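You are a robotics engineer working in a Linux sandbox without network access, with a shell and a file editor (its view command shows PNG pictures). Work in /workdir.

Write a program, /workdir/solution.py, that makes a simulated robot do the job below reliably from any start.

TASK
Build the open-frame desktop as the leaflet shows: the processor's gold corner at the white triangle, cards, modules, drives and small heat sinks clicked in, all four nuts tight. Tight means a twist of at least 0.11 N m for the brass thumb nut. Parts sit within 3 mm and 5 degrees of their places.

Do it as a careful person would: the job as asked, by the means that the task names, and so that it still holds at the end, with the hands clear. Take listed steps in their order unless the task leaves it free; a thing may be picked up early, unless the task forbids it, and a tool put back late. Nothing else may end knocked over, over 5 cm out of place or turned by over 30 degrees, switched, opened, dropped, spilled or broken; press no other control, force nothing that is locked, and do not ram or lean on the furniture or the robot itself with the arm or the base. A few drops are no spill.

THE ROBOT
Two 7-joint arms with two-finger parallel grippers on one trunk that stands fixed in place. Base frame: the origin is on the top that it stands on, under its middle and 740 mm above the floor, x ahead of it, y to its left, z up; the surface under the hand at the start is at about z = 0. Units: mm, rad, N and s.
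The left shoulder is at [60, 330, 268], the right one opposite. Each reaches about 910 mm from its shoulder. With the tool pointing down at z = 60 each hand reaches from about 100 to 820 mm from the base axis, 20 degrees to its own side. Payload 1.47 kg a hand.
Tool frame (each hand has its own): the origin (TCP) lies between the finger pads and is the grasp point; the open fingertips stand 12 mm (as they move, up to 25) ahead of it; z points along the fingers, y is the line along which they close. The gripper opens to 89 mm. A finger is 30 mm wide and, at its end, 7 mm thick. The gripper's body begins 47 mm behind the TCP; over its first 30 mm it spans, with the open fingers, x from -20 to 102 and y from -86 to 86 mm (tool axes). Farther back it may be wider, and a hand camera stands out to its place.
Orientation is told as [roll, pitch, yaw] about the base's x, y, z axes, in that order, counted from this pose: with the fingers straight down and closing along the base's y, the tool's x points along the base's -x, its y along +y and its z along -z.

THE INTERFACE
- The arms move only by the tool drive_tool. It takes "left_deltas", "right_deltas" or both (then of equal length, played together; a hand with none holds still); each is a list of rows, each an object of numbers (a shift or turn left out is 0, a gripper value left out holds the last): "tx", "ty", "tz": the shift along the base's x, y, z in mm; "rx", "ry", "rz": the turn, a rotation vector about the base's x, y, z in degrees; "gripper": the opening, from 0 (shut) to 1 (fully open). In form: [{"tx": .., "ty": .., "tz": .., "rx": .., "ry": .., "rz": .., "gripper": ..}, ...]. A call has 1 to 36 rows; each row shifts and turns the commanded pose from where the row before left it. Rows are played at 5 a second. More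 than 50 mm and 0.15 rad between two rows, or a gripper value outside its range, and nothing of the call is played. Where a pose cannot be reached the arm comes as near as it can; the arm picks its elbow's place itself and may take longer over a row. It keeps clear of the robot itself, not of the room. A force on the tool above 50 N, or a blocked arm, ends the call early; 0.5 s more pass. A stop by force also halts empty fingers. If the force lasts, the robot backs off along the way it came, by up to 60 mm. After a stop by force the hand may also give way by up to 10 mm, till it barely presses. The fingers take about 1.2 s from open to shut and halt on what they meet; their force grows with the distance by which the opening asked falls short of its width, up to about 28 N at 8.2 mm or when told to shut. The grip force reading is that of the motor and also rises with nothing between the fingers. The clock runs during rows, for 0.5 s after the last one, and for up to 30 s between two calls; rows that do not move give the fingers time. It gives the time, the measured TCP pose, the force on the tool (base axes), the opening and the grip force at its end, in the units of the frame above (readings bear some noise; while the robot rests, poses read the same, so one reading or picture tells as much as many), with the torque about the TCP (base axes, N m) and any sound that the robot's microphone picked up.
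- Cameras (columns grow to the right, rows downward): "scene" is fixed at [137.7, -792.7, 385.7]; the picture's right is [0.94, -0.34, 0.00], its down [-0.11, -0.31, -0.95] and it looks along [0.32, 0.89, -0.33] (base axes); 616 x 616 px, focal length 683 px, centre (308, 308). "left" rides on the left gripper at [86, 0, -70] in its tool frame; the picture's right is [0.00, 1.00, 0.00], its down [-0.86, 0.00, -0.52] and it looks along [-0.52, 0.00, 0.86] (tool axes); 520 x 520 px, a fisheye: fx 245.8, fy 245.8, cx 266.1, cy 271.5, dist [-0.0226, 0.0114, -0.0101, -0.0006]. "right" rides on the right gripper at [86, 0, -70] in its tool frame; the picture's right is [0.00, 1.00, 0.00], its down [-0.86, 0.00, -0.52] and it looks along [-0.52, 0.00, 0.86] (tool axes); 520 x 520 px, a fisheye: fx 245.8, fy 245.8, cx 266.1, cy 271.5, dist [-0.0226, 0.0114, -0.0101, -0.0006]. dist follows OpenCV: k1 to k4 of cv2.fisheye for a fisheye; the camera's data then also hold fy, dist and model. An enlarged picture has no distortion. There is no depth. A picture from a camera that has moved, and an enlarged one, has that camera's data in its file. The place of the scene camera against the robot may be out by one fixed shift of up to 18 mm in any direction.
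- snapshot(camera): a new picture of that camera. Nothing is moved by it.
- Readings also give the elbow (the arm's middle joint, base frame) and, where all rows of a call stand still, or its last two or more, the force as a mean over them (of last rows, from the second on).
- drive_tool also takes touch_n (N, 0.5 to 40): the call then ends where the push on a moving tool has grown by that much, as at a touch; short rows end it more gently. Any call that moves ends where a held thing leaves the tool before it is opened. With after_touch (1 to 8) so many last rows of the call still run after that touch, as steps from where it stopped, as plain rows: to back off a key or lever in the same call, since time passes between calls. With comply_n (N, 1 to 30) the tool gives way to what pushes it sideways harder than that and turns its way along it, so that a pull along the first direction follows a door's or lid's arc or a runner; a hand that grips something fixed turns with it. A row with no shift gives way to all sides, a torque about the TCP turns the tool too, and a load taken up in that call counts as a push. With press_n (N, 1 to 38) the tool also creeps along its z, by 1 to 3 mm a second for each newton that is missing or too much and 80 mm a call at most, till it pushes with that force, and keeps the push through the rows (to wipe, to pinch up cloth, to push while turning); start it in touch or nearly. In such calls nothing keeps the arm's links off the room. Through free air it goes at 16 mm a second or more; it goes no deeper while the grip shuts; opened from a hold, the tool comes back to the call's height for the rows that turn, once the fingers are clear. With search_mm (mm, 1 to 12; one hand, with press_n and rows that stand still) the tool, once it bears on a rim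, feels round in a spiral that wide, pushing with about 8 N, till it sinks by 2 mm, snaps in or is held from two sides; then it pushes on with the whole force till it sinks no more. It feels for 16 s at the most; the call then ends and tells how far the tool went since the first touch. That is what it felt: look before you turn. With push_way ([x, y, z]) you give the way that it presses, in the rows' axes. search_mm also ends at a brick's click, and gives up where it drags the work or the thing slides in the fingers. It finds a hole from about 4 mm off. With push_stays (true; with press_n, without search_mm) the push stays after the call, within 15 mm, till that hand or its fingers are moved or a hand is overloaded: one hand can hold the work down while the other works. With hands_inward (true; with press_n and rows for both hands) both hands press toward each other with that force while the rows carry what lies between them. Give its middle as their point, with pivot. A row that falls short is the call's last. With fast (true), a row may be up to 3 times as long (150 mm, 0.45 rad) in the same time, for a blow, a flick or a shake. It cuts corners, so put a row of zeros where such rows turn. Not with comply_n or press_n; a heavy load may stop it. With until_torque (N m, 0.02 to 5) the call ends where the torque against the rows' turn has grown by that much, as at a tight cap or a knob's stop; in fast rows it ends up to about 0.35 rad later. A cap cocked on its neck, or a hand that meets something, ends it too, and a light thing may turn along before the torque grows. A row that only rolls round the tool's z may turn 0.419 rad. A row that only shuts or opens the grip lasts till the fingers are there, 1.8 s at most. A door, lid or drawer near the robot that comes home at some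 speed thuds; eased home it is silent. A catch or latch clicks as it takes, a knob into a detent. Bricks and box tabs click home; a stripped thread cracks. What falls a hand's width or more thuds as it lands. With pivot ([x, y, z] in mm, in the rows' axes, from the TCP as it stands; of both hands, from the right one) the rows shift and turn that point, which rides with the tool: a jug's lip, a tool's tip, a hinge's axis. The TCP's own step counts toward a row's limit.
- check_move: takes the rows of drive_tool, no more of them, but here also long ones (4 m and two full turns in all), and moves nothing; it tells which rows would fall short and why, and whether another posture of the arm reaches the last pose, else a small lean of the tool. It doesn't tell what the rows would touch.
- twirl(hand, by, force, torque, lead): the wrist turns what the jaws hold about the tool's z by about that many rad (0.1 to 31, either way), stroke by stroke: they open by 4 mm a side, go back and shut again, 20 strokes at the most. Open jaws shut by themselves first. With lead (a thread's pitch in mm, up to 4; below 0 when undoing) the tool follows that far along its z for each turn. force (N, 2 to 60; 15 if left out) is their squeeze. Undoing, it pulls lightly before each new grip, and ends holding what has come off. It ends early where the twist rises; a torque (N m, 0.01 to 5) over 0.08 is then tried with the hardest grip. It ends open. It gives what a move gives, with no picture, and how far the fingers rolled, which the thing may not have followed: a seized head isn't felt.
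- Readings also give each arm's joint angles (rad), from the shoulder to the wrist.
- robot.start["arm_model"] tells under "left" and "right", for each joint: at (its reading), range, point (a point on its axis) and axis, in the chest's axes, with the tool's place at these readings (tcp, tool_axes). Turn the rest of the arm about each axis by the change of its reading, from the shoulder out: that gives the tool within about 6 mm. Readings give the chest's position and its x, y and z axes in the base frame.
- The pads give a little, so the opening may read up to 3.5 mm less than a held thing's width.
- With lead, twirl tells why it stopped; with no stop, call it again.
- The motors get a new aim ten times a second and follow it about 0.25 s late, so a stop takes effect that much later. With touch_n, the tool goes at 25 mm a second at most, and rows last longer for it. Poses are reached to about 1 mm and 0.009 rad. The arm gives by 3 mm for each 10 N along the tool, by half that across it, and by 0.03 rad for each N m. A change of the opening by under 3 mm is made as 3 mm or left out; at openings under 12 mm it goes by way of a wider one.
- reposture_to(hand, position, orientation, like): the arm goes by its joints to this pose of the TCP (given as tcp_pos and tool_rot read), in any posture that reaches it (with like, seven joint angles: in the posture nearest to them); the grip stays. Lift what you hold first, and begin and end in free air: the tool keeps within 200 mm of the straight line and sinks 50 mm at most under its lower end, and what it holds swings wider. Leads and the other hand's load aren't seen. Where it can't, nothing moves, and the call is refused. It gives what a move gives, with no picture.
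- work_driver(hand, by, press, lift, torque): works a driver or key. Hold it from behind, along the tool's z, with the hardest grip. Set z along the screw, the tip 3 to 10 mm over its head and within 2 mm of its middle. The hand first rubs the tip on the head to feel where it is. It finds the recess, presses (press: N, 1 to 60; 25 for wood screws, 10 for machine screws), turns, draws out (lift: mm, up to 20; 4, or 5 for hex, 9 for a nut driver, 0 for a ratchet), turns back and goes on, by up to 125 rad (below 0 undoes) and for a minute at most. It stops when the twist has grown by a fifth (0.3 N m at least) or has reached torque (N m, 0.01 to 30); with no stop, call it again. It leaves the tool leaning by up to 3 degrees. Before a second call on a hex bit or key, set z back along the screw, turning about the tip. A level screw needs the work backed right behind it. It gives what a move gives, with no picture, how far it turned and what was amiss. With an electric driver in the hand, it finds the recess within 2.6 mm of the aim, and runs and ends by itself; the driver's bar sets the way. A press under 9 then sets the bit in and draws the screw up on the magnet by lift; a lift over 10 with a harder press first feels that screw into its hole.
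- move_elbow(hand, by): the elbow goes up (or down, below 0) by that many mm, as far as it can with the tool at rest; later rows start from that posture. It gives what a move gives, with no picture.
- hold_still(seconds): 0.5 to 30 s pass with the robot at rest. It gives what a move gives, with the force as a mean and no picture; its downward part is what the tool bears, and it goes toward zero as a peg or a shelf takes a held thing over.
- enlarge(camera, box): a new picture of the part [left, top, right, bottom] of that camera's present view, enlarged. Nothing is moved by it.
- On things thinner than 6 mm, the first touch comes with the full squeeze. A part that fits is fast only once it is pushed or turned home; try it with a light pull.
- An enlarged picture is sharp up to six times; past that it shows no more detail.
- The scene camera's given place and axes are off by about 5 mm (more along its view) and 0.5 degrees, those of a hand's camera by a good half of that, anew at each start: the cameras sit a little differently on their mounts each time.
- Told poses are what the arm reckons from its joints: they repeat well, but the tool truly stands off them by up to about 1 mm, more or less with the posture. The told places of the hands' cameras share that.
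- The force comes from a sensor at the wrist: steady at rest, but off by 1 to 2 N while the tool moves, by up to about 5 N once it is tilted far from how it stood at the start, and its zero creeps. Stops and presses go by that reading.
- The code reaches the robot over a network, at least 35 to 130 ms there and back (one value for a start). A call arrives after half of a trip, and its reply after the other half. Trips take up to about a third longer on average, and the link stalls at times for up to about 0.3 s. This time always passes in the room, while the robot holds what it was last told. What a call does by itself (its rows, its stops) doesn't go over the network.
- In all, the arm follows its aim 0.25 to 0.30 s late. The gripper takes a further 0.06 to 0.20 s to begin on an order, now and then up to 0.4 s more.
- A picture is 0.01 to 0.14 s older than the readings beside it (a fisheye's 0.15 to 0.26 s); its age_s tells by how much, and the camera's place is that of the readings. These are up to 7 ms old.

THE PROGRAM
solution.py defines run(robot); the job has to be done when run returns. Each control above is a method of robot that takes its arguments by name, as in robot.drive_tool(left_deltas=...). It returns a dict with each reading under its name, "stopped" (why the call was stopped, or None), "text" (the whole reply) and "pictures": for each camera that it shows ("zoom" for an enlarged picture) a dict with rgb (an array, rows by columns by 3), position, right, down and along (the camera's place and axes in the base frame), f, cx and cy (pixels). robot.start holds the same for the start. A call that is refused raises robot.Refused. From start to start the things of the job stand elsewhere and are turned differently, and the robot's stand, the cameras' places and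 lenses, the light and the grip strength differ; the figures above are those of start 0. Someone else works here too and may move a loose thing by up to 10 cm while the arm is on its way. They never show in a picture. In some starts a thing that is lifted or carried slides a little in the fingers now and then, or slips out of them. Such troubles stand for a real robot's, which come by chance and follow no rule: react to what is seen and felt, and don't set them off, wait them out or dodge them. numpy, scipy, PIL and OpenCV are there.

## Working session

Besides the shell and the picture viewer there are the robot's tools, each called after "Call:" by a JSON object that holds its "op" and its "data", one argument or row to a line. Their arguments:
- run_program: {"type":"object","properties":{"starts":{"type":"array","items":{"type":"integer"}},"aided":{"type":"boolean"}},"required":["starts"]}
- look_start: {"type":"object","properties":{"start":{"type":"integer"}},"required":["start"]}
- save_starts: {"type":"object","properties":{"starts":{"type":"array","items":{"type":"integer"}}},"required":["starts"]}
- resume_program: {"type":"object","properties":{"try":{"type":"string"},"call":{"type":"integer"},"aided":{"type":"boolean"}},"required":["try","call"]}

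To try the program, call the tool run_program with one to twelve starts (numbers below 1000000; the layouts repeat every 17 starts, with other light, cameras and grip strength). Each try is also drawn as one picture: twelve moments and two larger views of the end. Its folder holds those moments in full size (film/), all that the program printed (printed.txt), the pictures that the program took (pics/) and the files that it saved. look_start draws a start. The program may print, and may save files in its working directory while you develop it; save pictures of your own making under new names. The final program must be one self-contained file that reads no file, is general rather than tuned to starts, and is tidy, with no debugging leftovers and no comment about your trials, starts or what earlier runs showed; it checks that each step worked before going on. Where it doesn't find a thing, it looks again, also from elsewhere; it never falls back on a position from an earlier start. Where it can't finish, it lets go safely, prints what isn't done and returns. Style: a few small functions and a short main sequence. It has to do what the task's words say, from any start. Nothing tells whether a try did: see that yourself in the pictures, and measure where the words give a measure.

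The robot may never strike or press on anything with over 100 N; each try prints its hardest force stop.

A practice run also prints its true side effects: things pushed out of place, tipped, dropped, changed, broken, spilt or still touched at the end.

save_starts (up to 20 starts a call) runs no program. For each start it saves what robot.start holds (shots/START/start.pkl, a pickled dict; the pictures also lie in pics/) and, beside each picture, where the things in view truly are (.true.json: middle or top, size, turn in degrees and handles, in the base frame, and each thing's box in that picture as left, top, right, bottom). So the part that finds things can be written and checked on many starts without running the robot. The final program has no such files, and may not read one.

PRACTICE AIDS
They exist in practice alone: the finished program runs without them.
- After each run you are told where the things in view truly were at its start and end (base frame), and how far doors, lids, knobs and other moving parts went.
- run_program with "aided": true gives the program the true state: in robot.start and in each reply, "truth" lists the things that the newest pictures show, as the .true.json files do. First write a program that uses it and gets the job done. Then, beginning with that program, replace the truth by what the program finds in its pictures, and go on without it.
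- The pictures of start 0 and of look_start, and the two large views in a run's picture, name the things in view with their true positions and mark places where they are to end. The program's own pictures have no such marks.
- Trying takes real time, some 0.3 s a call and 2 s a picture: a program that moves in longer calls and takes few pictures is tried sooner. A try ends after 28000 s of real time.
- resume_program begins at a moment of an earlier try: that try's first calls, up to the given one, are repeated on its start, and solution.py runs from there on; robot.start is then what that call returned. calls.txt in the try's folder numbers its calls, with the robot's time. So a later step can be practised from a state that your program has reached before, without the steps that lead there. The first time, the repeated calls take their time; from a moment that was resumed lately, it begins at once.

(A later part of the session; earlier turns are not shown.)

```bash
cd /workdir && grep -n "heard" runs/033_start109/dev.txt | cut -c1-260 | tail -12; ls runs/033_start109 runs/033_start109/film; sed -n '1265,1282p' runs/033_start109/calls.txt | cut -c1-250; tail -5 runs/033_start109/dev.txt | cut -c1-600
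```

```text
239:  290 t513 drive l 1x{tx: -0.35, ty: 0.59, tz: -4.0} {} -> [240.6, 120.6, 49.9] F [-1.8, 6.1, 21.2] g 33.8 {'heard': 'snap'}
321:  374 t643 drive r 1x{tx: -1.0, ty: -1.0, tz: -4.0} {} -> [408.8, 130.5, 68.0] F [-6.8, -9.0, 29.4] g 0.0 {'heard': 'snap'}
858:  909 t2132 drive l 1x{tx: -0.45, ty: 0.5, tz: -4.0} {} -> [354.6, 62.4, 62.8] F [-7.0, 5.1, 18.6] g 6.8 {'heard': 'snap'}
952:  1034 t2332 drive l 1x{tx: -0.55, ty: 0.09, tz: -4.0} {} -> [347.5, 188.4, 63.4] F [-6.1, 3.2, 19.7] g 6.8 {'heard': 'snap'}
1021:  1100 t2441 drive r 1x{tx: -0.25, ty: -0.65, tz: -3.12} {} -> [241.9, 57.6, 59.0] F [-3.9, -6.0, 19.8] g 51.8 {'heard': 'snap'}
1096:  1173 t2535 drive l 1x{tx: -0.07, ty: 0.21, tz: -3.0} {} -> [234.2, 196.5, 66.5] F [-1.5, 3.9, 11.2] g 22.7 {'heard': 'snap'}
1185:  1260 t2653 drive r 4x{tx: -11.58, ty: -0.61, tz: 3.88, rx: 1.26, ry: -23.97} {touch_n: 8} -> [234.3, 258.7, 65.1] F [-2.2, -1.8, 3.1] g 3.2 {'stopped': ' the force on the tool changed by as much as was asked;', 'heard': 'snap'}
1267:  1341 t2781 drive r 1x{tx: -0.88, ty: -0.74, tz: -4.0} {} -> [364.1, 279.4, 65.6] F [-3.4, -6.4, 28.0] g 10.8 {'heard': 'snap'}
1407:  1510 t3074 drive r 1x{tx: -0.58, ty: -0.33, tz: -1.24} {} -> [334.7, 230.5, 76.0] F [-1.0, -3.8, 36.9] g 15.1 {'heard': 'snap'}
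1447:  1550 t3128 drive r 1x{tx: -0.19, ty: -0.44, tz: -4.0} {} -> [304.7, -10.9, 119.5] F [-5.5, -5.0, 16.1] g 11.5 {'heard': 'snap'}
1484:  1587 t3174 drive r 1x{tx: -0.05, ty: -0.2, tz: -3.7} {} -> [349.6, -9.4, 119.3] F [-6.7, -6.0, 15.2] g 11.5 {'heard': 'snap'}
1521:  1624 t3220 drive r 1x{tx: -0.62, ty: -0.48, tz: -4.0} {} -> [394.6, -7.0, 119.6] F [-7.1, -9.0, 21.3] g 11.5 {'heard': 'snap'}
runs/033_start109:
calls.txt
dev.txt
film
film.png
ov
pics
printed.txt
solution.py
start.pkl
state_0.pkl
state_1.pkl
state_10.pkl
state_11.pkl
state_12.pkl
state_13.pkl
state_14.pkl
state_15.pkl
state_16.pkl
state_17.pkl
state_18.pkl
state_2.pkl
state_3.pkl
state_4.pkl
state_5.pkl
state_6.pkl
state_7.pkl
state_8.pkl
state_9.pkl
state_s1007.pkl
state_s1390.pkl
state_s1441.pkl
state_s1450.pkl
state_s159.pkl
state_s244.pkl
state_s262.pkl
state_s947.pkl
state_s997.pkl
state_survey.pkl
stray_1007.pkl
stray_1390.pkl
stray_1441.pkl
stray_1450.pkl
stray_159.pkl
stray_244.pkl
stray_262.pkl
stray_947.pkl
stray_997.pkl
views.pkl

runs/033_start109/film:
00_0s.png
01_58s.png
02_146s.png
03_279s.png
04_450s.png
05_855s.png
06_1061s.png
07_1459s.png
08_1810s.png
09_2225s.png
10_3034s.png
11_3225s.png
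1265 2657.2 s drive_tool
1266 2658.0 s drive_tool
1267 2658.8 s drive_tool
1268 2659.6 s drive_tool
1269 2661.1 s drive_tool
1270 2662.4 s drive_tool
1271 2663.4 s drive_tool
1272 2664.6 s drive_tool
1273 2665.9 s drive_tool
1274 2667.3 s drive_tool
1275 2672.5 s reposture_to
1276 2674.1 s reposture_to
1277 2676.6 s reposture_to
1278 2677.6 s reposture_to
1279 2678.7 s hold_still
1280 2678.7 s enlarge
1281 2680.5 s reposture_to
1282 2683.6 s reposture_to
  1626 t3222 drive r 1x{gripper: 0.22} {} -> [394.5, -7.0, 119.6] F [-1.0, 0.3, -0.2] g 20.2 
  1627 t3223 drive r 4x{tx: -0.41, ty: 0.89, tz: 64.99} {} -> [394.2, -6.4, 184.9] F [-1.0, 0.0, -0.1] g 20.2 
RESULT True
  1628 t3225 repos r  {hand: right} -> [330.8, -330.6, 623.3] F [-1.9, -0.1, 0.1] g 20.2 
SAY The desktop is built.
```

View /workdir/runs/033_start109/film.png

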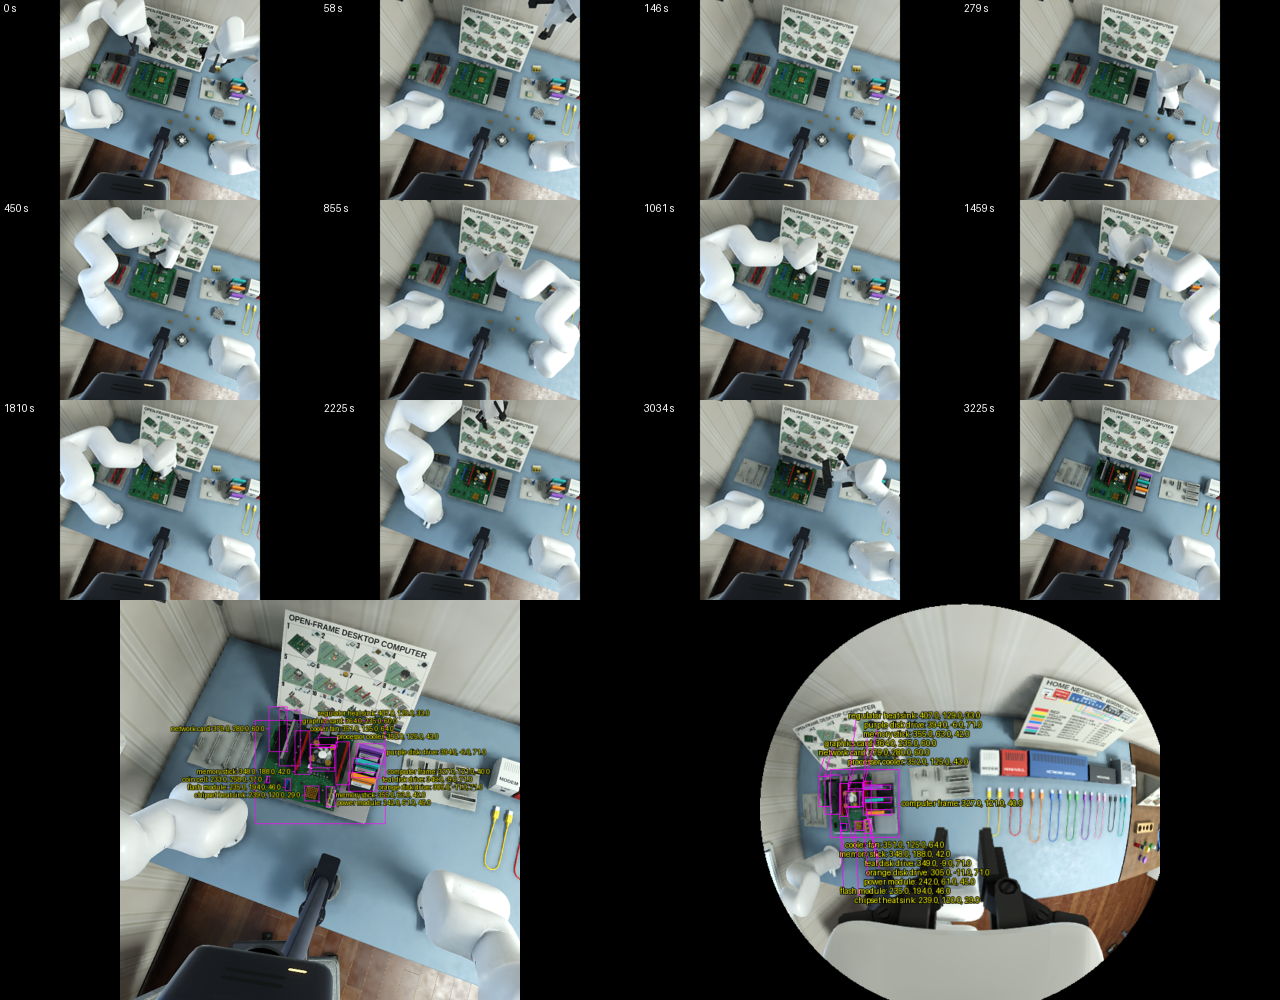

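```bash
cd /workdir && python3 lg.py 033_start112 14 -v | sed -E 's/ [hfT]\.[0-9]+:[0-9.]+//g' | cut -c1-175 | sed -n '1,150p'
```

```text
## 033_start112
 14 network card
STATE 14 call 980 real 3326 cpu 327
search network card r22 q0.45 at [433.3,445.3,43.8] up [-0.01,0.0,1.0] err  (0.6s)
choose network card left [(1.6,[0.0,-3.0,74.0],[0.0,0.26,-0.97],2.5)] (0.1s)
  989 t2198 drive l 1x{gripper: 0.11} {} -> [459.8,387.7,216.1] F [0.3,-0.2,-0.5] g 9.9 
  fit take #992 q0.38 d [0.02,-0.61,-0.02] [0.4,0.0,0.0] f622 err 
  993 t2204 drive l 2x{tx: 5.2,ty: -1.11,tz: -19.29,rx: 0.43,ry: 0.04,rz: 0.05} {} -> [386.8,449.3,125.6] F [0.5,-0.1,-0.2] g 9.9 
  994 t2207 drive l 12x{tx: 11.5,ty: 0.66,tz: -43.5} {touch_n: 5} -> [399.4,450.5,83.1] F [0.0,0.0,-0.2] g 9.9 
  995 t2208 drive l 1x{gripper: 0.0} {} -> [399.2,450.7,83.0] F [0.3,0.4,-0.3] g 1.7 
  996 t2210 drive l 5x{tx: 0.43,ty: 0.35,tz: 22.95,rx: 0.08,rz: -0.29} {touch_n: np.float64(5.393461934411353)} -> [400.2,450.4,106.1] F [0.0,-0.2,-1.3] g 1.7 
  997 t2211 drive l 3x{tz: 38.0} {} -> [399.8,450.6,144.2] F [0.2,0.2,-1.3] g 1.7 
  fit check_hold #999 q0.37 d [0.12,-1.3,1.73] [0.0,-0.9,1.1] f445 err 
choose network card left [(2.7,[-1.0,-3.0,77.0],[0.0,0.24,-0.97],0.0)] (0.0s)
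  fit check_hold #1007 q0.34 d [-0.14,-0.62,1.25] [0.0,0.0,1.0] f447 err 
  fit check_frame #1009 q0.51 d [1.72,-1.68,-0.13] [-0.1,0.0,-0.6] f602 err 
  1010 t2230 drive l 7x{tx: 1.44,ty: -0.42,tz: -31.05,rx: -0.11,rz: -0.56} {touch_n: 4} -> [137.0,131.6,117.7] F [0.3,-0.4,-1.4] g 1.7 
  fit check_hold #1012 q0.26 d [-0.17,0.34,0.98] [-0.1,0.5,0.9] f448 err 
  fit check_frame #1014 q0.51 d [-0.21,-0.3,-0.05] [-0.2,0.0,0.0] f549 err 
  1015 t2234 drive l 3x{tx: -0.01,ty: -0.74,tz: -4.56,rx: 0.29,ry: -0.08,rz: -0.15} {touch_n: 4} -> [137.5,131.1,112.8] F [0.3,0.0,-1.0] g 1.7 
     BEAR [[0.2,-0.5,-1.3],[-0.9,-0.9,-0.4]]
HEIGHT feel [0.6,-0.3,9.6]
  1017 t2237 drive l 8x{tz: -17.53} {touch_n: 4} -> [137.5,130.4,105.8] F [0.2,0.0,0.1] g 1.7 {'stopped': ' touch'}
HEIGHT feel [0.5,-0.9,2.5]
  1018 t2254 drive l 5x{} {press_n: 10,push_way: [0,0,-1],search_mm: 2.5} -> [136.7,129.3,105.0] F [1.6,-1.9,4.2] g 1.7 {'the left tool went since the first touch': [-1.0,-1.1
     TEXT left joints allow a turn about the tool's z of: [3.665,-4.538] | the left tool went since the first touch: [-1.0,-1.1,-0.8]
HEIGHT feel [0.1,-2.9,1.6]
  1019 t2255 drive l 4x{tz: -9.31} {touch_n: 4} -> [136.3,130.0,105.0] F [0.8,-0.6,-0.2] g 1.7 {'stopped': ' touch'}
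HEIGHT feel [-0.6,-1.6,1.7]
HEIGHT feel [-0.6,-1.6,1.7]
  1020 t2256 drive l 1x{tz: -2.0} {} -> [135.9,130.0,105.0] F [1.3,0.8,5.6] g 1.7 
  1021 t2257 drive l 1x{tx: 0.33,ty: 0.14,tz: -3.45} {} -> [136.8,129.9,105.3] F [0.3,3.5,14.6] g 1.7 
  1022 t2258 drive l 1x{tx: -0.4,ty: 0.48,tz: -4.0} {} -> [137.1,129.8,105.3] F [-0.4,6.1,25.8] g 1.7 
  1023 t2258 drive l 1x{tx: -0.68,ty: 0.81,tz: -4.0} {} -> [136.3,129.9,104.9] F [0.0,7.1,35.6] g 1.7 
  1024 t2259 drive l 1x{tx: -0.08,ty: 0.84,tz: -1.68} {} -> [136.3,130.4,103.4] F [0.5,7.6,38.9] g 1.7 
  1025 t2260 drive l 3x{tx: 0.83,ty: -1.87,tz: 13.53,rx: 0.15,ry: -0.45,rz: -0.11} {} -> [136.3,131.1,103.5] F [1.5,-0.7,-0.7] g 1.7 
  1026 t2261 drive l 1x{ty: 0.7,tz: 0.5,rx: 0.11,ry: -0.0} {} -> [135.5,131.8,104.4] F [0.9,-0.4,-0.5] g 1.7 
  1027 t2262 drive l 2x{tx: 3.19,ty: -0.19,tz: 0.05} {touch_n: 5} -> [138.7,131.5,103.9] F [-0.7,0.2,-0.6] g 1.7 
     BEAR [[-0.8,0.1,-0.9],[-1.0,-0.9,-0.5]]
  1029 t2264 drive l 1x{tx: -3.19,ty: 0.19,tz: -0.05} {} -> [136.3,131.8,103.9] F [0.9,-0.1,-0.8] g 1.7 
  1030 t2265 drive l 2x{tx: -3.19,ty: 0.19,tz: -0.05} {touch_n: 5} -> [132.8,131.8,104.3] F [0.2,-0.1,-1.3] g 1.7 
     BEAR [[0.1,0.1,-1.2],[-1.1,-0.9,-0.5]]
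  1032 t2266 drive l 1x{tx: 3.19,ty: -0.19,tz: 0.05} {} -> [135.3,131.3,104.7] F [-0.6,-0.1,1.5] g 1.7 
walls_felt WALLS 1 idle [0.2,-0.5,-1.3] x [1.0,-0.05,0.01] (10.0s)
  1033 t2268 drive l 3x{tx: -1.0,ty: 0.2,tz: 14.8,rx: 0.3,ry: 0.27,rz: 0.47} {} -> [135.2,132.0,118.4] F [0.1,0.2,-1.6] g 1.7 
  1034 t2269 drive l 1x{tx: 4.79,ty: -0.28,tz: 0.07} {} -> [140.1,131.7,118.4] F [0.2,-0.2,-1.1] g 1.7 
HEIGHT feel [0.1,0.0,10.0]
  1035 t2271 drive l 8x{tz: -18.0} {touch_n: 4} -> [140.2,132.5,104.6] F [0.1,0.3,0.0] g 1.7 {'stopped': ' touch'}
HEIGHT feel [0.0,1.0,-3.8]
HEIGHT feel [0.0,1.0,-3.8]
  1036 t2272 drive l 1x{tz: -2.0} {} -> [140.1,132.0,104.5] F [0.2,1.6,5.9] g 1.7 
  1037 t2272 drive l 1x{tx: 0.08,ty: 0.48,tz: -3.47} {} -> [140.0,131.3,104.3] F [-0.5,2.9,14.1] g 1.7 
  1038 t2273 drive l 1x{tx: 0.08,ty: 1.0,tz: -4.0} {} -> [140.5,131.0,104.2] F [-1.7,2.1,24.4] g 1.7 
  1039 t2274 drive l 1x{tx: -0.39,ty: 1.0,tz: -4.0} {} -> [140.1,130.3,103.9] F [-0.2,3.2,34.7] g 1.7 
  1040 t2275 drive l 1x{tx: 0.04,ty: 1.0,tz: -2.12} {} -> [140.7,130.3,103.7] F [-2.4,2.8,40.6] g 2.0 
  1041 t2276 drive l 3x{tx: 0.69,ty: -5.68,tz: 14.7,rx: 0.51,ry: -0.18,rz: -0.22} {} -> [139.7,129.6,103.9] F [0.1,0.2,-0.1] g 1.7 
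  1042 t2277 drive l 1x{tx: -1.0,ty: -0.7,tz: 0.6,ry: -0.11,rz: 0.14} {} -> [138.9,128.7,104.5] F [0.2,-0.3,-1.2] g 1.7 
  1043 t2278 drive l 3x{tx: 3.2,ty: -0.17,tz: 0.03} {touch_n: 5} -> [142.6,128.9,104.0] F [0.0,-0.1,-1.2] g 1.7 
     BEAR [[0.0,-0.1,-1.1],[-1.1,-0.8,-0.4]]
  1045 t2280 drive l 1x{tx: -3.2,ty: 0.17,tz: -0.03} {} -> [139.4,129.2,104.6] F [-0.2,-0.2,-1.1] g 1.7 
  1046 t2281 drive l 3x{tx: -3.2,ty: 0.17,tz: -0.03} {touch_n: 5} -> [136.6,129.1,104.7] F [0.4,-0.3,-1.1] g 1.7 
     BEAR [[0.1,-0.3,-1.4],[-1.0,-0.9,-0.4]]
  1048 t2282 drive l 1x{tx: 3.2,ty: -0.17,tz: 0.03} {} -> [139.1,128.8,104.5] F [0.5,0.2,-1.3] g 1.7 
walls_felt WALLS 0 idle [0.2,-0.5,-1.3] x [1.0,-0.05,0.01] (5.8s)
  1049 t2285 drive l 8x{tx: -0.6,ty: -0.8,tz: 46.2,rx: -0.11,rz: -0.11} {} -> [138.5,128.3,150.2] F [0.1,-0.1,-1.4] g 1.7 
SAY network card: the network card has missed its slot
  fit check_hold #1051 q0.27 d [-2.45,8.72,-2.76] [170.6,2.4,-53.9] f470 err 
choose network card left [(2.7,[2.0,-9.0,-5.0],[-0.01,0.34,0.94],0.0),(10.6,[4.0,12.0,51.0],[0.0,0.0,-1.0],4.4)] (0.5s)
  fit check_hold #1056 q0.36 d [0.14,0.21,-0.49] [0.2,0.0,1.4] f492 err 
  1057 t2297 drive r 1x{gripper: 0.21} {} -> [332.6,-329.8,622.9] F [-0.6,-0.9,-0.4] g 18.7 
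  fit take #1060 q0.50 d [0.06,2.88,4.04] [-0.6,1.2,-0.2] f455 err 
  1061 t2302 drive r 2x{tx: -8.07,ty: 21.93,tz: 4.66,rx: 0.04,ry: 1.45,rz: -0.13} {} -> [388.5,34.5,155.7] F [-0.2,-0.2,-0.8] g 18.7 
  1062 t2304 drive r 12x{tx: -16.2,ty: 41.88,tz: 2.85} {touch_n: 5} -> [379.2,59.5,156.5] F [-0.7,-1.2,-0.7] g 18.7 {'stopped': ' touch'}
  1063 t2305 drive r 1x{tx: 0.18,ty: -0.47,tz: -0.03} {} -> [378.4,58.6,157.3] F [-0.7,-0.7,-0.4] g 18.7 
  1064 t2306 drive r 1x{gripper: 0.0} {} -> [379.4,58.4,155.7] F [0.8,1.1,-1.5] g 1.7 
  1065 t2307 drive r 1x{gripper: 0.21} {} -> [379.9,58.4,158.1] F [-0.7,-0.6,-0.7] g 18.7 
  1066 t2309 drive r 4x{tx: 23.78,ty: -61.17,tz: -2.71,rx: 0.22,ry: 0.2,rz: 0.17} {} -> [402.9,-2.8,154.6] F [-0.5,-0.5,-0.5] g 18.7 
take TROUBLE the fingers missed the network card
SAY network card: the fingers missed the network card
  fit check_hold #1068 q0.43 d [-2.97,-16.08,-0.79] [-172.3,-2.7,52.0] f475 err 
choose network card left [(2.7,[-1.0,-6.0,76.0],[-0.01,0.24,-0.97],0.0)] (0.0s)
  fit check_hold #1074 q0.34 d [-0.45,0.38,-0.31] [-0.2,0.0,1.4] f446 err 
  fit check_frame #1076 q0.52 d [0.12,0.38,0.27] [0.0,0.0,0.0] f617 err 
  1077 t2324 drive l 7x{tx: -0.22,tz: -32.21,rx: 0.03,ry: -0.61,rz: -0.41} {touch_n: 4} -> [137.6,129.8,114.5] F [0.5,-0.1,-1.4] g 1.7 
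  fit check_hold #1079 q0.26 d [0.01,-0.51,3.9] [-0.2,-0.1,1.7] f450 err 
  fit check_frame #1081 q0.51 d [-0.08,-0.38,-0.14] [-0.1,0.0,0.0] f557 err 
  1082 t2329 drive l 2x{tx: -0.51,ty: -1.16,tz: -1.32,rx: -0.21,ry: -0.1,rz: 0.37} {touch_n: 4} -> [136.9,129.1,113.9] F [0.1,-0.1,-1.2] g 1.7 
     BEAR [[0.3,-0.2,-1.1],[-1.2,-0.9,-0.7]]
HEIGHT feel [0.3,0.2,9.5]
  1084 t2332 drive l 8x{tz: -17.56} {touch_n: 4} -> [136.6,128.4,103.6] F [1.1,-0.1,-0.2] g 1.7 {'stopped': ' touch'}
HEIGHT feel [-0.1,-0.4,-0.7]
HEIGHT feel [-0.1,-0.4,-0.7]
  1085 t2332 drive l 1x{tz: -2.0} {} -> [136.7,128.2,103.6] F [0.2,2.2,6.1] g 1.7 
  1086 t2333 drive l 1x{tx: -0.16,ty: 0.37,tz: -3.58} {} -> [136.5,128.0,103.6] F [0.8,5.1,14.2] g 1.7 
  1087 t2334 drive l 1x{tx: 0.04,ty: 0.8,tz: -4.0} {} -> [136.8,127.9,103.6] F [-0.2,8.0,25.9] g 1.7 
  1088 t2335 drive l 1x{tx: -0.27,ty: 1.0,tz: -4.0} {} -> [137.0,127.9,103.6] F [-0.8,10.7,36.7] g 1.7 
  1089 t2335 drive l 1x{tx: -0.47,ty: 1.0,tz: -1.24} {} -> [136.8,127.9,103.6] F [-0.3,11.9,41.8] g 1.7 
  1090 t2337 drive l 3x{tx: 1.06,ty: -3.67,tz: 14.81,rx: 0.11,ry: -0.22,rz: -0.17} {} -> [136.5,128.2,103.6] F [0.5,0.1,-0.1] g 1.7 
  1091 t2337 drive l 1x{tx: -0.3,ty: 0.3,tz: 0.4,rx: -0.23,ry: 0.0} {} -> [136.5,128.2,103.6] F [0.3,0.2,-0.2] g 1.7 
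  1092 t2339 drive l 3x{tx: 3.2,ty: -0.17,tz: 0.03} {touch_n: 5} -> [139.6,128.5,104.2] F [-1.8,0.8,0.4] g 1.7 
     BEAR [[0.0,-0.4,0.1],[-1.1,-0.8,-0.6]]
  1094 t2340 drive l 1x{tx: -3.2,ty: 0.17,tz: -0.03} {} -> [136.8,129.0,104.0] F [0.4,-0.3,-1.0] g 1.7 
  1095 t2342 drive l 3x{tx: -3.2,ty: 0.17,tz: -0.03} {touch_n: 5} -> [133.0,128.6,104.6] F [0.9,-0.2,0.1] g 1.7 
     BEAR [[0.6,-0.4,0.3],[-1.2,-0.7,-0.6]]
  1097 t2343 drive l 1x{tx: 3.2,ty: -0.17,tz: 0.03} {} -> [136.3,128.2,104.5] F [-0.4,-0.5,-1.4] g 1.7 
walls_felt WALLS 0 idle [0.3,-0.2,-1.1] x [1.0,-0.05,0.01] (11.0s)
  1098 t2346 drive l 8x{tx: -0.2,tz: 46.5,rx: -0.18,ry: -0.27} {} -> [136.6,128.4,150.8] F [0.3,0.0,-1.6] g 1.7 
SAY network card: the network card has missed its slot
  1103 t2354 drive l 17x{tz: -40.0} {touch_n: 4} -> [257.1,390.0,83.7] F [-0.1,-0.1,0.6] g 1.7 {'stopped': ' touch'}
  1104 t2356 drive l 1x{gripper: 0.33} {} -> [256.9,390.0,83.6] F [0.3,-0.1,-0.3] g 29.9 
  1105 t2357 drive l 4x{tx: -0.32,ty: 0.08,tz: 64.9,rx: -0.26,ry: -0.35} {} -> [257.0,389.9,148.3] F [0.2,0.0,-0.5] g 29.9 
STATE s1114 call 1114 real 3556 cpu 344
  truth []
search network card r22 q0.36 at [234.6,385.5,33.3] up [0.0,-0.15,0.99] err  (29.3s)
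choose network card left [(10.6,[4.0,10.0,45.0],[0.0,0.26,-0.97],2.6)] (0.1s)
  1115 t2384 drive l 1x{gripper: 0.21} {} -> [333.3,376.3,200.8] F [0.3,-0.1,0.2] g 18.7 
  fit take #1118 q0.52 d [0.28,0.4,-0.55] [-0.4,0.1,0.2] f535 err 
  1119 t2390 drive l 2x{tx: -1.6,ty: -0.32,tz: -20.55,rx: -0.39,ry: 0.13,rz: 0.16} {} -> [257.6,397.4,90.2] F [0.4,-0.1,-0.2] g 18.7 
  1120 t2393 drive l 12x{tx: -4.56,ty: -2.95,tz: -44.67} {touch_n: 5} -> [252.6,395.5,45.1] F [0.6,0.0,0.1] g 18.7 
  1121 t2394 drive l 1x{gripper: 0.0} {} -> [252.7,395.4,45.2] F [0.4,0.0,0.3] g 10.5 
  1122 t2396 drive l 5x{tx: -0.3,ty: 0.38,tz: 22.2,rx: -0.04,ry: -0.16,rz: 0.09} {touch_n: np.float64(15.0)} -> [252.4,395.6,67.2] F [0.4,-0.1,-0.8] g 10.5 
  1123 t2397 drive l 3x{tz: 38.0} {} -> [252.4,395.5,105.9] F [0.0,-0.1,-1.2] g 10.5 
  fit check_hold #1125 q0.38 d [-0.07,0.34,0.01] [0.2,0.1,-0.1] f349 err 
choose network card left [(11.5,[5.0,9.0,45.0],[0.0,0.26,-0.97],0.0)] (0.0s)
  fit check_hold #1131 q0.33 d [-0.01,-0.85,-0.57] [0.1,-0.3,-0.2] f354 err 
  fit check_frame #1133 q0.55 d [-0.01,0.28,0.13] [0.0,0.0,0.0] f483 err 
  1134 t2411 drive l 7x{tx: -0.91,ty: 0.42,tz: -32.3,rx: -0.27,ry: -0.07,rz: -0.03} {touch_n: 4} -> [143.7,145.0,84.2] F [0.2,-0.3,-1.1] g 10.5 
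  fit check_hold #1136 q0.36 d [-0.1,-0.09,0.4] [0.1,-0.1,-0.2] f346 err 
  fit check_frame #1138 q0.54 d [0.17,-0.18,-0.14] [0.0,0.0,0.0] f419 err 
  1139 t2417 drive l 3x{tx: 0.07,ty: -0.25,tz: -4.85,rx: -0.12,ry: -0.05,rz: -0.02} {touch_n: 4} -> [143.6,145.1,79.2] F [0.2,0.0,-0.7] g 10.5 
     BEAR [[0.2,-0.3,-0.7],[-1.2,-0.9,-0.6]]
HEIGHT feel [0.6,-0.1,9.5]
  1141 t2420 drive l 8x{tz: -17.59} {touch_n: 4} -> [143.1,144.7,69.6] F [0.2,-0.2,0.1] g 10.5 {'stopped': ' touch'}
HEIGHT feel [0.0,-0.3,-0.2]
HEIGHT feel [0.0,-0.3,-0.2]
  1142 t2420 drive l 1x{tz: -2.0} {} -> [143.2,144.2,69.5] F [-0.2,1.6,5.9] g 10.5 
  1143 t2421 drive l 1x{tx: -0.11,ty: 0.53,tz: -3.45} {} -> [143.3,144.2,69.3] F [-0.9,4.0,14.6] g 10.5 
  1144 t2422 drive l 1x{tx: -0.25,ty: 0.77,tz: -4.0} {} -> [143.5,144.2,69.2] F [-1.5,9.1,28.7] g 10.5 
  1145 t2423 drive l 1x{tx: -0.45,ty: 1.0,tz: -4.0} {} -> [143.2,144.4,67.9] F [-2.7,8.4,35.3] g 10.5 {'heard': 'snap'}
  1146 t2424 drive l 3x{tx: 0.91,ty: -2.6,tz: 11.75,rx: 0.41,ry: 0.26,rz: -0.21} {} -> [143.2,144.3,67.9] F [0.2,-0.2,0.1] g 10.5 
HEIGHT set_ [-0.2,-0.4,-2.0]
  1147 t2425 drive l 1x{gripper: 0.21} {} -> [143.2,144.4,67.9] F [0.0,-0.4,-0.3] g 18.7 
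  1148 t2426 drive l 4x{tx: -1.02,ty: -17.12,tz: 62.7} {} -> [142.1,127.5,130.7] F [-0.2,-0.1,-0.6] g 18.7 
RESULT True
```

```bash
cd /workdir && cat exp_coin.py; echo ------; cat dev.py; echo ------; cat exp.py; echo -----; cat build.py; echo ----; sed -n 1,200p devlog.py | cut -c1-200
```

```text
import sys; sys.path.insert(0,'/workdir')
import devlog
def run(robot):
    devlog.install(globals()); devlog.install_work(globals())
    robot=devlog.Spy(robot); bench=Bench(robot); survey(bench); coin=bench.parts[13]; log=devlog.log
    onward=robot.start['left_tcp_pos'][0]*10%2<1
    onward=bench.frame.place[1,3]>160
    def tilt(arm):
        robot.snapshot(camera=arm.side); t=devlog.truths('coin cell'); return t[-1][1]['tilt'] if t else None, t[-1][1]['centre'] if t else None
    def roll(arm,centre,deg):
        home=arm.aim; ax=home[:3,1]
        arm.open_to(11); arm.slide(pose(centre,-deg/2*DEG*ax)@pose(-centre)@home); arm.open_to(0)
        arm.slide(pose(centre,deg/2*DEG*ax)@pose(-centre)@home); arm.open_to(11); arm.slide(home); arm.open_to(0)
    locate(bench,coin)
    arm,(grip,*_)=choose(bench,coin,[(a,at_pick(bench,a,coin,coin.grips)[0]) for a in bench.arms])
    _,joints=at_pick(bench,arm,coin,grip); bench.park(arm.other); take(bench,arm,coin,grip,joints[0]); arm.held=None
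    c=coin.middle; local=coin.local
    for _ in range(3): roll(arm,c,13); log('ROLLED',tilt(arm))
    arm.held=coin; arm.slide(raised(arm.place,60),speed=40)
    costs,(seat,),(j,)=at_seat(bench,arm,coin,held_grip(arm)); bench.go(arm,j); check_frame(bench,arm,seat)
    arm.slide(raised(bench.frame.place@seat,9)@inv(local),speed=25,touch_n=4); feel_in(bench,arm,seat)
    c=coin.middle; arm.held=None; base=arm.place
    for k in range(30 if onward else 12):
        arm.press(26); log('TRY',k,arm.clicks,tilt(arm)); print(k,arm.clicks,tilt(arm))
        if arm.clicks: break
        arm.open_to(11); arm.slide(base); roll(arm,c,12 if onward else -4)
    arm.open_to(11); arm.slide(raised(arm.place,60))
    bench.park(arm); print(onward,tilt(arm))
    for k in range(2): v=bench.look(coin.outline(8)*0+ring(c,20,8),230,[v] if k else []); cv2.imwrite('coin%d.png'%k,v.rgb[:,:,::-1])
------
"""dev helpers: parametrised models (P(..) marks in models.txt), overlay, joint refinement"""
import re,pickle,copy,numpy as np,cv2,scipy.sparse as sp,scipy.sparse.linalg as spl
import core as C
from core import pose,inv,placed,turned,nudged,unit,DEG,X,Y,Z,View,Shape,step_between
from util import *
SRC='/workdir/src/f_models.py'
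PAT=re.compile(r'P\((-?[\d.]+)\)')
def section(name):
    t=open(SRC).read(); m=re.search(r'#<'+name+r'\n(.*?)#>\n',t,re.S); return t,m
def solids(name,vals=None):
    t,m=section(name); s=m.group(1)
    v0=[float(x) for x in PAT.findall(s)]; it=iter(v0 if vals is None else vals)
    g=dict(vars(C)); exec(PAT.sub(lambda k:'(%r)'%float(next(it)),s),g); return g[name],np.array(v0)
def shape(name): return Shape(solids(name)[0])
def store(name,vals):
    t,m=section(name); it=iter(vals); s=PAT.sub(lambda k:'P(%g)'%(round(next(it),2)+0),m.group(1))
    open(SRC,'w').write(t[:m.start(1)]+s+t[m.end(1):])
def ends_of(sol): return np.concatenate([np.stack(p,1) for _,(l,h) in sol for p in ((l,np.roll(l,1,0)),(h,np.roll(h,1,0)),(l,h))])
def overlay(v,things,k=1,g=.7,col=(255,0,255)):
    im=cv2.resize(gam(v.rgb,g),None,fx=k,fy=k,interpolation=cv2.INTER_CUBIC)
    for s,T in things:
        p=placed(T,s.edges[0]); p=p[v.sees(p,things)]
        for u in v.pixels(p): 
            u=np.rint((u+.5)*k-.5).astype(int); im[u[1],u[0]]=col
    return im
def hand(rec,gap=88.8): return (Shape([C.box('dark',*r[:6]) for r in C.finger_rows(gap)[:4]]),rec[3])
def data(s): return pickle.load(open(f'/workdir/data/s{s}.pkl','rb'))
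def refine(name,groups,rounds=(1,.5,.3,.2,.15),psig=1.5,slip=(.3,.001),limit=1500,verbose=True,write=True):
    """groups: dicts with pose, views, spread (6), optional others, mount_spread; poses/mounts are updated in place"""
    sol,v0=solids(name); v=v0.copy(); n=len(v)
    for g in groups: g['state']=np.zeros(12+6*len(g['views'])); g['p0']=g['pose'].copy(); g['m0']=g['views'][0].mount.copy(); g['t0']=[w.told.copy() for w in g['views']]
    sl=np.repeat(slip,3)
    for grain in rounds:
        sol,_=solids(name,v); S=Shape(sol); E=ends_of(sol); dE=np.array([(ends_of(solids(name,v+.01*np.eye(n)[i])[0])-E)*100 for i in range(n)]).reshape(n,-1,2,3)
        blocks=[]
        for g in groups:
            R=[];TR=[]; ms=g.get('mount_spread',np.zeros(6))
            for k,w in enumerate(g['views']):
                t=C.trace(w,S,g['pose'],g.get('others',[]),grain,limit)
                if t is None: continue
                q=placed(inv(g['pose']),t.points); d=E[:,1]-E[:,0]; L=(d*d).sum(1)+1e-9
                f=((q@d.T-(E[:,0]*d).sum(1))/L).clip(0,1); dist=(q*q).sum(1)[:,None]-2*q@E[:,0].T+(E[:,0]**2).sum(1)-2*f*(q@d.T-(E[:,0]*d).sum(1))+f*f*L
                e=dist.argmin(1); f=f[np.arange(len(q)),e]
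                local=placed(inv(w.camera),t.points)
                s=np.stack([C.pixels_of(w.lens,local+.01*a)-C.pixels_of(w.lens,local) for a in np.eye(3)],1); s=100*(s*t.across[:,None]).sum(2)
                o=turned(w.camera,s); oc=-np.c_[s,np.cross(local,s)]
                r=np.zeros((len(q),n+len(g['state'])))
                r[:,:n]=np.einsum('nij,ij->in',dE[:,e,0]*(1-f)[:,None]+dE[:,e,1]*f[:,None],o@g['pose'][:3,:3])*psig
                r[:,n:n+6]=np.c_[o,np.cross(t.points-g['pose'][:3,3],o)]*g['spread']; r[:,n+6:n+12]=oc*ms; r[:,n+12+6*k:n+18+6*k]=oc*sl
                R.append(r.astype(np.float32)); TR.append(t)
            if R: blocks.append((g,np.vstack(R),*(np.concatenate([getattr(t,k) for t in TR]) for k in('weights','places','strengths')),np.zeros(len(g['state']))))
        dv=np.zeros(n)
        for width in (4,3,2,1.5,1.2,1,1,1):
            A=np.eye(n); b=-(v-v0)/psig; keep=[]; sup=[]
            for g,R,W,Pl,St,ch in blocks:
                pull=St*np.exp(-((Pl-(R@np.r_[dv,ch])[:,None])/width)**2/2); ps=pull.sum(1); tr=W*ps/(ps+.25)*.3; aim=(pull*Pl).sum(1)/(ps+1e-9)
                H=(R.T*tr)@R; r=R.T@(tr*aim); Hi=np.linalg.inv(H[n:,n:]+np.eye(len(ch))); rg=r[n:]-g['state']
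                A+=H[:n,:n]-H[:n,n:]@Hi@H[n:,:n]; b+=r[:n]-H[:n,n:]@Hi@rg; keep.append((Hi,rg,H[n:,:n])); sup.append(W@np.minimum(1,1.6*ps)/W.sum())
            dv=np.linalg.solve(A,b)
            for (g,R,W,Pl,St,ch),(Hi,rg,Hc) in zip(blocks,keep): ch[:]=Hi@(rg-Hc@dv)
        v=v+dv*psig
        for g,R,W,Pl,St,ch in blocks:
            g['state']+=ch; s=g['state']; g['pose']=nudged(g['p0'],s[:6]*g['spread'])
            if 'mount_spread' in g: g['views'][0].mount[:]=g['m0']@nudged(np.eye(4),s[6:12]*g['mount_spread'])
            for w,t0,x in zip(g['views'],g['t0'],s[12:].reshape(-1,6)): w.told=t0@nudged(np.eye(4),x*sl)
        if verbose: print(name,'grain',grain,'support %.2f'%np.mean(sup),'max change %.2f'%np.abs(dv*psig).max())
    if write: store(name,v)
    return v,np.sqrt(np.diag(np.linalg.inv(A)))*psig
import functools
@functools.lru_cache()
def tint(s,side): return C.tint_of(pickle.load(open(f'/workdir/shots/{s}/start.pkl','rb'))['pictures'][side]['rgb'][:345])
def mounts(): return pickle.load(open('/workdir/mounts.pkl','rb'))
def closeups(s,name,M=None,D=None):
    M=M or mounts(); D=D or data(s); out=[]
    for k,recs in D['close'].items():
        if k[0]==name: out.append((D['truth'][k],[View(r[1],M[s,r[0]].copy(),tint(s,r[0]),[hand(r)]) for r in recs]))
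    return out
def run6(name):
    M=mounts(); out=[]
    for p in pickle.load(open('/workdir/runs/006_start0/log.pkl','rb'))[name]:
        out.append(View(p,M[0,'left' if name in('network card','graphics card','memory stick') else 'right'].copy()))
    return out
def cam(v): c=v.camera; return dict(v.lens,cx=v.lens['cx']-.5,cy=v.lens['cy']-.5,rgb=v.rgb,position=c[:3,3],right=c[:3,0],down=c[:3,1],along=c[:3,2])
def rect(v,T,axes,at,x0,x1,y0,y1,s,step=10,g=.6): return grid(gam(plane(cam(v),T,axes,at,x0,x1,y0,y1,s)[0],g),x0,x1,y0,y1,s,step)
------
import sys; sys.path.insert(0,'/workdir')
import devlog
_run=run
def run(robot):
    devlog.install(globals()); devlog.install_work(globals())
    spy=devlog.Spy(robot); _run(spy); devlog.final(spy)
-----
import glob,sys,re
def text(f):
    s=open(f).read()
    s=re.sub(r'^#[<>].*\n','',s,flags=re.M)
    return re.sub(r'\bP\((-?[\d.]+)\)',lambda m:'%g'%(round(float(m.group(1)),1)+0),s).strip('\n')
core='\n\n\n'.join(text(f) for f in sorted(glob.glob('/workdir/src/[a-z]_*.py')))+'\n'
open('/workdir/core.py','w').write(core)
if len(sys.argv)>1:
    open('/workdir/solution.py','w').write(core+''.join('\n\n'+open(f).read() for f in sys.argv[1:] if f!='final'))
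----
"""logging wrappers used only while developing"""
import pickle,time,sys,os,functools,numpy as np,cv2
sys.path.insert(0,'/workdir')
LOG=open('dev.txt','w'); N=[0]; T0=time.time(); TRUTH={}; ROBOT=[None]; FITS=[]; JOINTS=False
def log(*a): print(*a,file=LOG,flush=True)
def r(x,n=1): return (np.round(np.asarray(x,float),n)+0).tolist()
JLAST={}; HP=[]; CAP=[1e9]; DROP=[]; BENCH=[None]; PLAN={}; GL=[None]; DICE=np.random.default_rng()
class GiveUp(BaseException): pass
def callers():
    f=sys._getframe(); out=[]
    while f: out.append(f.f_code.co_name); f=f.f_back
    return out
def inject(spy,name,k):
    arms=[a for a in BENCH[0].arms if a.held]
    if len(arms)!=1: return
    a=arms[0]; who=callers(); phase=DROP[0]; side=a.side
    if k.get('hand',side)!=side or a.other.side+'_deltas' in k or name=='enlarge': return
    if not (phase=='low' and 'pick' in who and 'touch_n' not in k and name=='drive_tool' or phase=='lift' and 'check_hold' in who or phase=='carry' and name=='reposture_to' or phase=='hover' and 'offe
    DROP.clear(); G=GL[0]
    if phase=='carry':
        j=a.joints+DICE.uniform(.15,.9)*(np.array(k['like'])-a.joints); t=a.tool(j)
        try: spy.reposture_to(hand=side,position=t[:3,3].tolist(),orientation=G['Rotation'].from_matrix((t@G['inv'](G['TOOL_DOWN']))[:3,:3]).as_euler('xyz').tolist(),like=j.tolist())
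        except spy.Refused: pass
    log('INJECT',phase,spy.last[side+'_tcp_pos'])
    spy.drive_tool(**{side+'_deltas':[{'gripper':min(1,(a.gap+14)/89)}]*2}); spy.drive_tool(**{side+'_deltas':[{'gripper':0}]})
class Spy:
    def __init__(s,robot): pickle.dump(robot.start,open('start.pkl','wb')); s._r=robot; s.start=robot.start; s.Refused=robot.Refused; s.last=None
    def __getattr__(s,name):
        f=getattr(s._r,name)
        def g(**k):
            if N[0]>CAP[0]: CAP[0]=1e9; raise GiveUp()
            if DROP: inject(s,name,k)
            N[0]+=1
            try: rep=f(**k)
            except s.Refused as e: log(N[0],name,'REFUSED',e); raise
            for t in rep.get('truth') or []: TRUTH.setdefault(t['name'],[]).append((N[0],t))
            if name not in('enlarge','snapshot'):
                s.last=rep; opts={a:b for a,b in k.items() if not a.endswith('_deltas') and a not in('like','position','orientation')}
                side=k.get('hand') or ('left' if 'left_deltas' in k else 'right' if 'right_deltas' in k else None)
                rows=k.get(str(side)+'_deltas'); d=''
                if rows: d='%dx'%len(rows)+str({a:round(b*(1 if a=='gripper' else len(rows)),2) for a,b in rows[0].items() if abs(b)>.004 or a=='gripper'})
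                extra={a:b for a,b in rep.items() if b and 'joints allow' not in a and not a.startswith(('left','right','chest','stopped in','hardest')) and a not in('text','pictures','time','truth','
                if 'stopped' in extra: extra['stopped']=extra['stopped'].split(':',1)[-1][:55]
                if side: log(' ',N[0],'t%.0f'%rep['time'],name[:5],side[0],d.replace("'",''),str(opts).replace("'",''),'->',r(rep[side+'_tcp_pos']),'F',r(rep[side+'_contact_force']),'g',rep[side+'_fin
                if name=='hold_still' and 'bear' in callers(): log('     BEAR',[r(rep[sd+'_contact_force'],2) for sd in('left','right')])
                if name=='reposture_to':
                    dj=np.array(rep[side+'_joint angles'])-k['like']
                    if np.abs(dj).max()>.2: log('     UNLIKE',r(k['like'],2),r(rep[side+'_joint angles'],2),'from',r(JLAST.get(side,0),2))
                for sd in('left','right'): JLAST[sd]=rep[sd+'_joint angles']
                hp=[l for l in rep['text'].split('\n') if l.startswith('hardest')]
                if hp!=HP: HP[:]=hp; log('     HARD',hp)
                if 'search_mm' in k or (rep.get('heard') and rep['heard']!='snap'): log('     TEXT',' | '.join(l for l in rep['text'].split('\n') if not l.startswith(('left_','right_','chest','time'))
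            return rep
        return g
def truths(name): return TRUTH.get(name,TRUTH.get('brass '+name,[]))[-12:]
def near(name,p):
    c=[t['centre'] for n,t in TRUTH.get(name,TRUTH.get('brass '+name,[]))[-12:]]
    return r(min((p-np.array(x) for x in c),key=np.linalg.norm)) if c else ''
def install(G):
    log('ENV',{k:v for k,v in os.environ.items() if 'THREAD' in k},cv2.getNumThreads())
    fit0=G['fit']; depth=[0]
    def wrap(name,show=None):
        f=G[name]
        @functools.wraps(f)
        def g(*a,**k):
            t0=time.time(); depth[0]+=1
            try: out=f(*a,**k)
            except G['Trouble'] as e: log(name,'TROUBLE',e); raise
            finally: depth[0]-=1
            if show: log(name,show(a,k,out),'(%.1fs)'%(time.time()-t0))
            return out
        G[name]=g
    wrap('search',lambda a,k,o:'%s r%d q%.2f at %s up %s err %s'%(a[1].name,a[4],o[1],r(G['placed'](o[0],a[1].shape.middle)),r(o[0][2,:3],2),near(a[1].name,G['placed'](o[0],a[1].shape.middle))))
    s0=G['search_strayed']
    def search_strayed(bench,part,views,around,radius,marked=()):
        save_state(bench,'s%d'%N[0]); out=s0(bench,part,views,around,radius,marked)
        pickle.dump(dict(k=bench.parts.index(part),first=part.first_place,olds=[[o.station[2] is v.station[2] for o in bench.first_views].index(True) for v in marked],views=[pack(v) for v in views],ar
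        log('  truth',[(n,t['centre'],t['tilt']) for n,t in truths(part.name)[-(4 if 'nut' in part.name else 2 if 'memory' in part.name else 1):]]); return out
    G['search_strayed']=search_strayed; GL[0]=G
    wrap('calibrate',lambda a,k,o:'%s q%.2f %s'%(a[1].side,o,r(G['step_between'](np.eye(4),a[1].mount)*[1,1,1,1e3,1e3,1e3])))
    wrap('choose',lambda a,k,o:'%s %s %s'%(a[1].name,o[0].side,[(r(g.widths[0]),r(g.tools[0,:3,3],0),r(g.tools[0,:3,2],2),r(g.costs[0])) for g in o[1]]))
    for n in('locate','meeting','take','offer','lay_down'): wrap(n)
    wrap('roll_home',lambda a,k,o:'ROLLED %s'%o); wrap('press_home',lambda a,k,o:'PRESSED %s'%o); wrap('screw_down',lambda a,k,o:'SCREWED %s after %.1f'%(o,a[1].turned))
    wrap('walls_felt',lambda a,k,o:'WALLS %d idle %s x %s'%(len(o),r(a[1]),r(a[0].held.place[:3,0],2)))
    f1=G['follow']
    def follow(bench,thing,views):
        p=thing.place; f1(bench,thing,views); log('follow',thing.name,r(G['step_between'](p,thing.place)*[1,1,1,57,57,57]))
    G['follow']=follow
    m0=G['measure']
    def measure(thing,view,spread,wide,others,axes=np.eye(4),stretch=0.,rivals=()):
        shape,guess=thing.shape,thing.place; out=m0(thing,view,spread,wide,others,axes,stretch,rivals); who=sys._getframe(1).f_code.co_name
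        c=G['pose'](shape.middle); d=G['step_between'](guess@c,out[0]@c); R=axes[:3,:3]; v=view
        log('  fit',who,'#%d'%N[0],'q%.2f'%out[1],'d',r(d[:3]@R,2),r(d[3:]@R*57.3),'f%d'%v.lens['f'],'err',near(thing.name,(out[0]@c)[:3,3]))
        os.makedirs('ov',exist_ok=True)
        im=(255*(v.rgb/255)**.7).astype(np.uint8); p=G['placed'](out[0],shape.edges[0]); p=p[v.sees(p,[(shape,out[0])]+list(others))]
        u=np.rint(v.pixels(p)).astype(int); im[u[:,1],u[:,0]]=im[u[:,1]+1,u[:,0]]=im[u[:,1],u[:,0]+1]=(255,0,255); cv2.imwrite('ov/%04d_%s.jpg'%(N[0],who),im[:,:,::-1])
        pickle.dump(dict(solids=shape.solids,guess=guess,out=out,spread=spread,axes=axes,others=[(s.solids,p) for s,p in others],views=[pack(v)]),open('ov/%04d_%s.pkl'%(N[0],who),'wb'))
        return out
    G['measure']=measure
def install_work(G):
    i0,h0,s0,f0=G['install'],G['height_above'],G['survey'],G['find_parts']
    def install(bench,part):
        k=bench.parts.index(part); log('=====',k,part.name); save_state(bench,k); BENCH[0]=bench; CAP[0]=N[0]+320; DROP[:]=[PLAN[k]] if k in PLAN else []
        try: i0(bench,part)
        except GiveUp: log('GAVE UP')
        CAP[0]=1e9; DROP.clear()
        log('RESULT',part.done); failed=not part.done; part.done=True
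        if failed:
            print('FAILED',part.name); part.local=part.place; part.base=None
            for a in bench.arms:
                if a.held: a.held=None; a.open_to(89)
    def height_above(bench,part,seat):
        d=G['step_between'](bench.frame.place@seat,part.place); log('HEIGHT',sys._getframe(1).f_code.co_name[:4],r(d[:3]@bench.frame.place[:3,:3],1)); return h0(bench,part,seat)
    def survey(bench): s0(bench); save_state(bench,'survey'); log('walls',bench.back,bench.left)
    def find_parts(bench,views): save_views(views,'views.pkl'); f0(bench,views)
    def say(*a):
        log('SAY',*a)
        if not PLAN: print(*a)
    G.update(install=install,height_above=height_above,survey=survey,find_parts=find_parts,print=say)
def save_state(b,tag):
    things=[b.frame,b.leaflet,*b.racks,*b.parts]; bases=things+list(b.arms)
    pickle.dump(dict(n=N[0],walls=(b.back,b.left),unknown=(b.unknown.poses,b.unknown.half,b.unknown.radius),arms=[(a.mount,a.tint,a.aim,a.first_view.lens) for a in b.arms],
      things=[(t.name,t.local,bases.index(t.base) if t.base else None,(getattr(t,'done',False),getattr(t,'strayed',False))) for t in things]),open('state_%s.pkl'%tag,'wb')); log('STATE',tag,'call',N[0
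def load_state(G,b,path):
    s=pickle.load(open(path,'rb')); things=[b.frame,b.leaflet,*b.racks,*b.parts]; bases=things+list(b.arms); N[0]=s['n']
    b.set_walls(*s['walls']); b.unknown=G['Boxes'](*s['unknown'])
    for a,(m,g,aim,_) in zip(b.arms,s['arms']): a.mount[:]=m; a.aim=aim
    for t,(n,l,k,done) in zip(things,s['things']): t.local=l; t.base=None if k is None else bases[k]; t.done,t.strayed=done
def resume(G,robot,run,tag):
    s=int(run.split('start')[1]); st=pickle.load(open(f'/workdir/shots/{s%17}/start.pkl','rb')) if not os.path.exists(f'/workdir/runs/{run}/start.pkl') else pickle.load(open(f'/workdir/runs/{run}/star
    now=robot.start; robot.start=st; b=G['Bench'](robot); pickle.dump(st,open('start.pkl','wb'))
    rep=robot._r.hold_still(seconds=0.5) 
    for a in b.arms: a.read(rep)
    log('resumed',[r(a.joints,2) for a in b.arms])
    load_state(G,b,f'/workdir/runs/{run}/state_{tag}.pkl'); N[0]+=1
    return b
def pack(v): return dict(jpg=cv2.imencode('.png',v.rgb)[1],lens=v.lens,told=v.told,mount=v.mount.copy(),gains=v.gains,riders=[(s.solids,p) for s,p in v.riders])
def save_views(views,name): pickle.dump([pack(v) for v in views],open(name,'wb'))
def final(spy):
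    b=BENCH[0]; N0=N[0]
    if b is None or not TRUTH: return
    CAP[0]=1e9
    try: b.look(b.frame.outline(),420)
    except Exception: pass
    spy.snapshot(camera='scene'); out=[]; fy=truths('computer frame')[-1][1]['yaw']
    for name,L in TRUTH.items():
        for t in {tuple(t['centre']):t for n,t in L if n==L[-1][0]}.values():
            dy=(t['yaw']-fy+45)%90-45
            if np.linalg.norm(np.array(t['centre'])[:2]-b.frame.middle[:2])<200 and (t['tilt']>1 or abs(dy)>1.5): out.append('%s t%d y%d'%(name.split()[0][:6],t['tilt'],dy))
    print('ASKEW',*out); log('ASKEW',*out)
```

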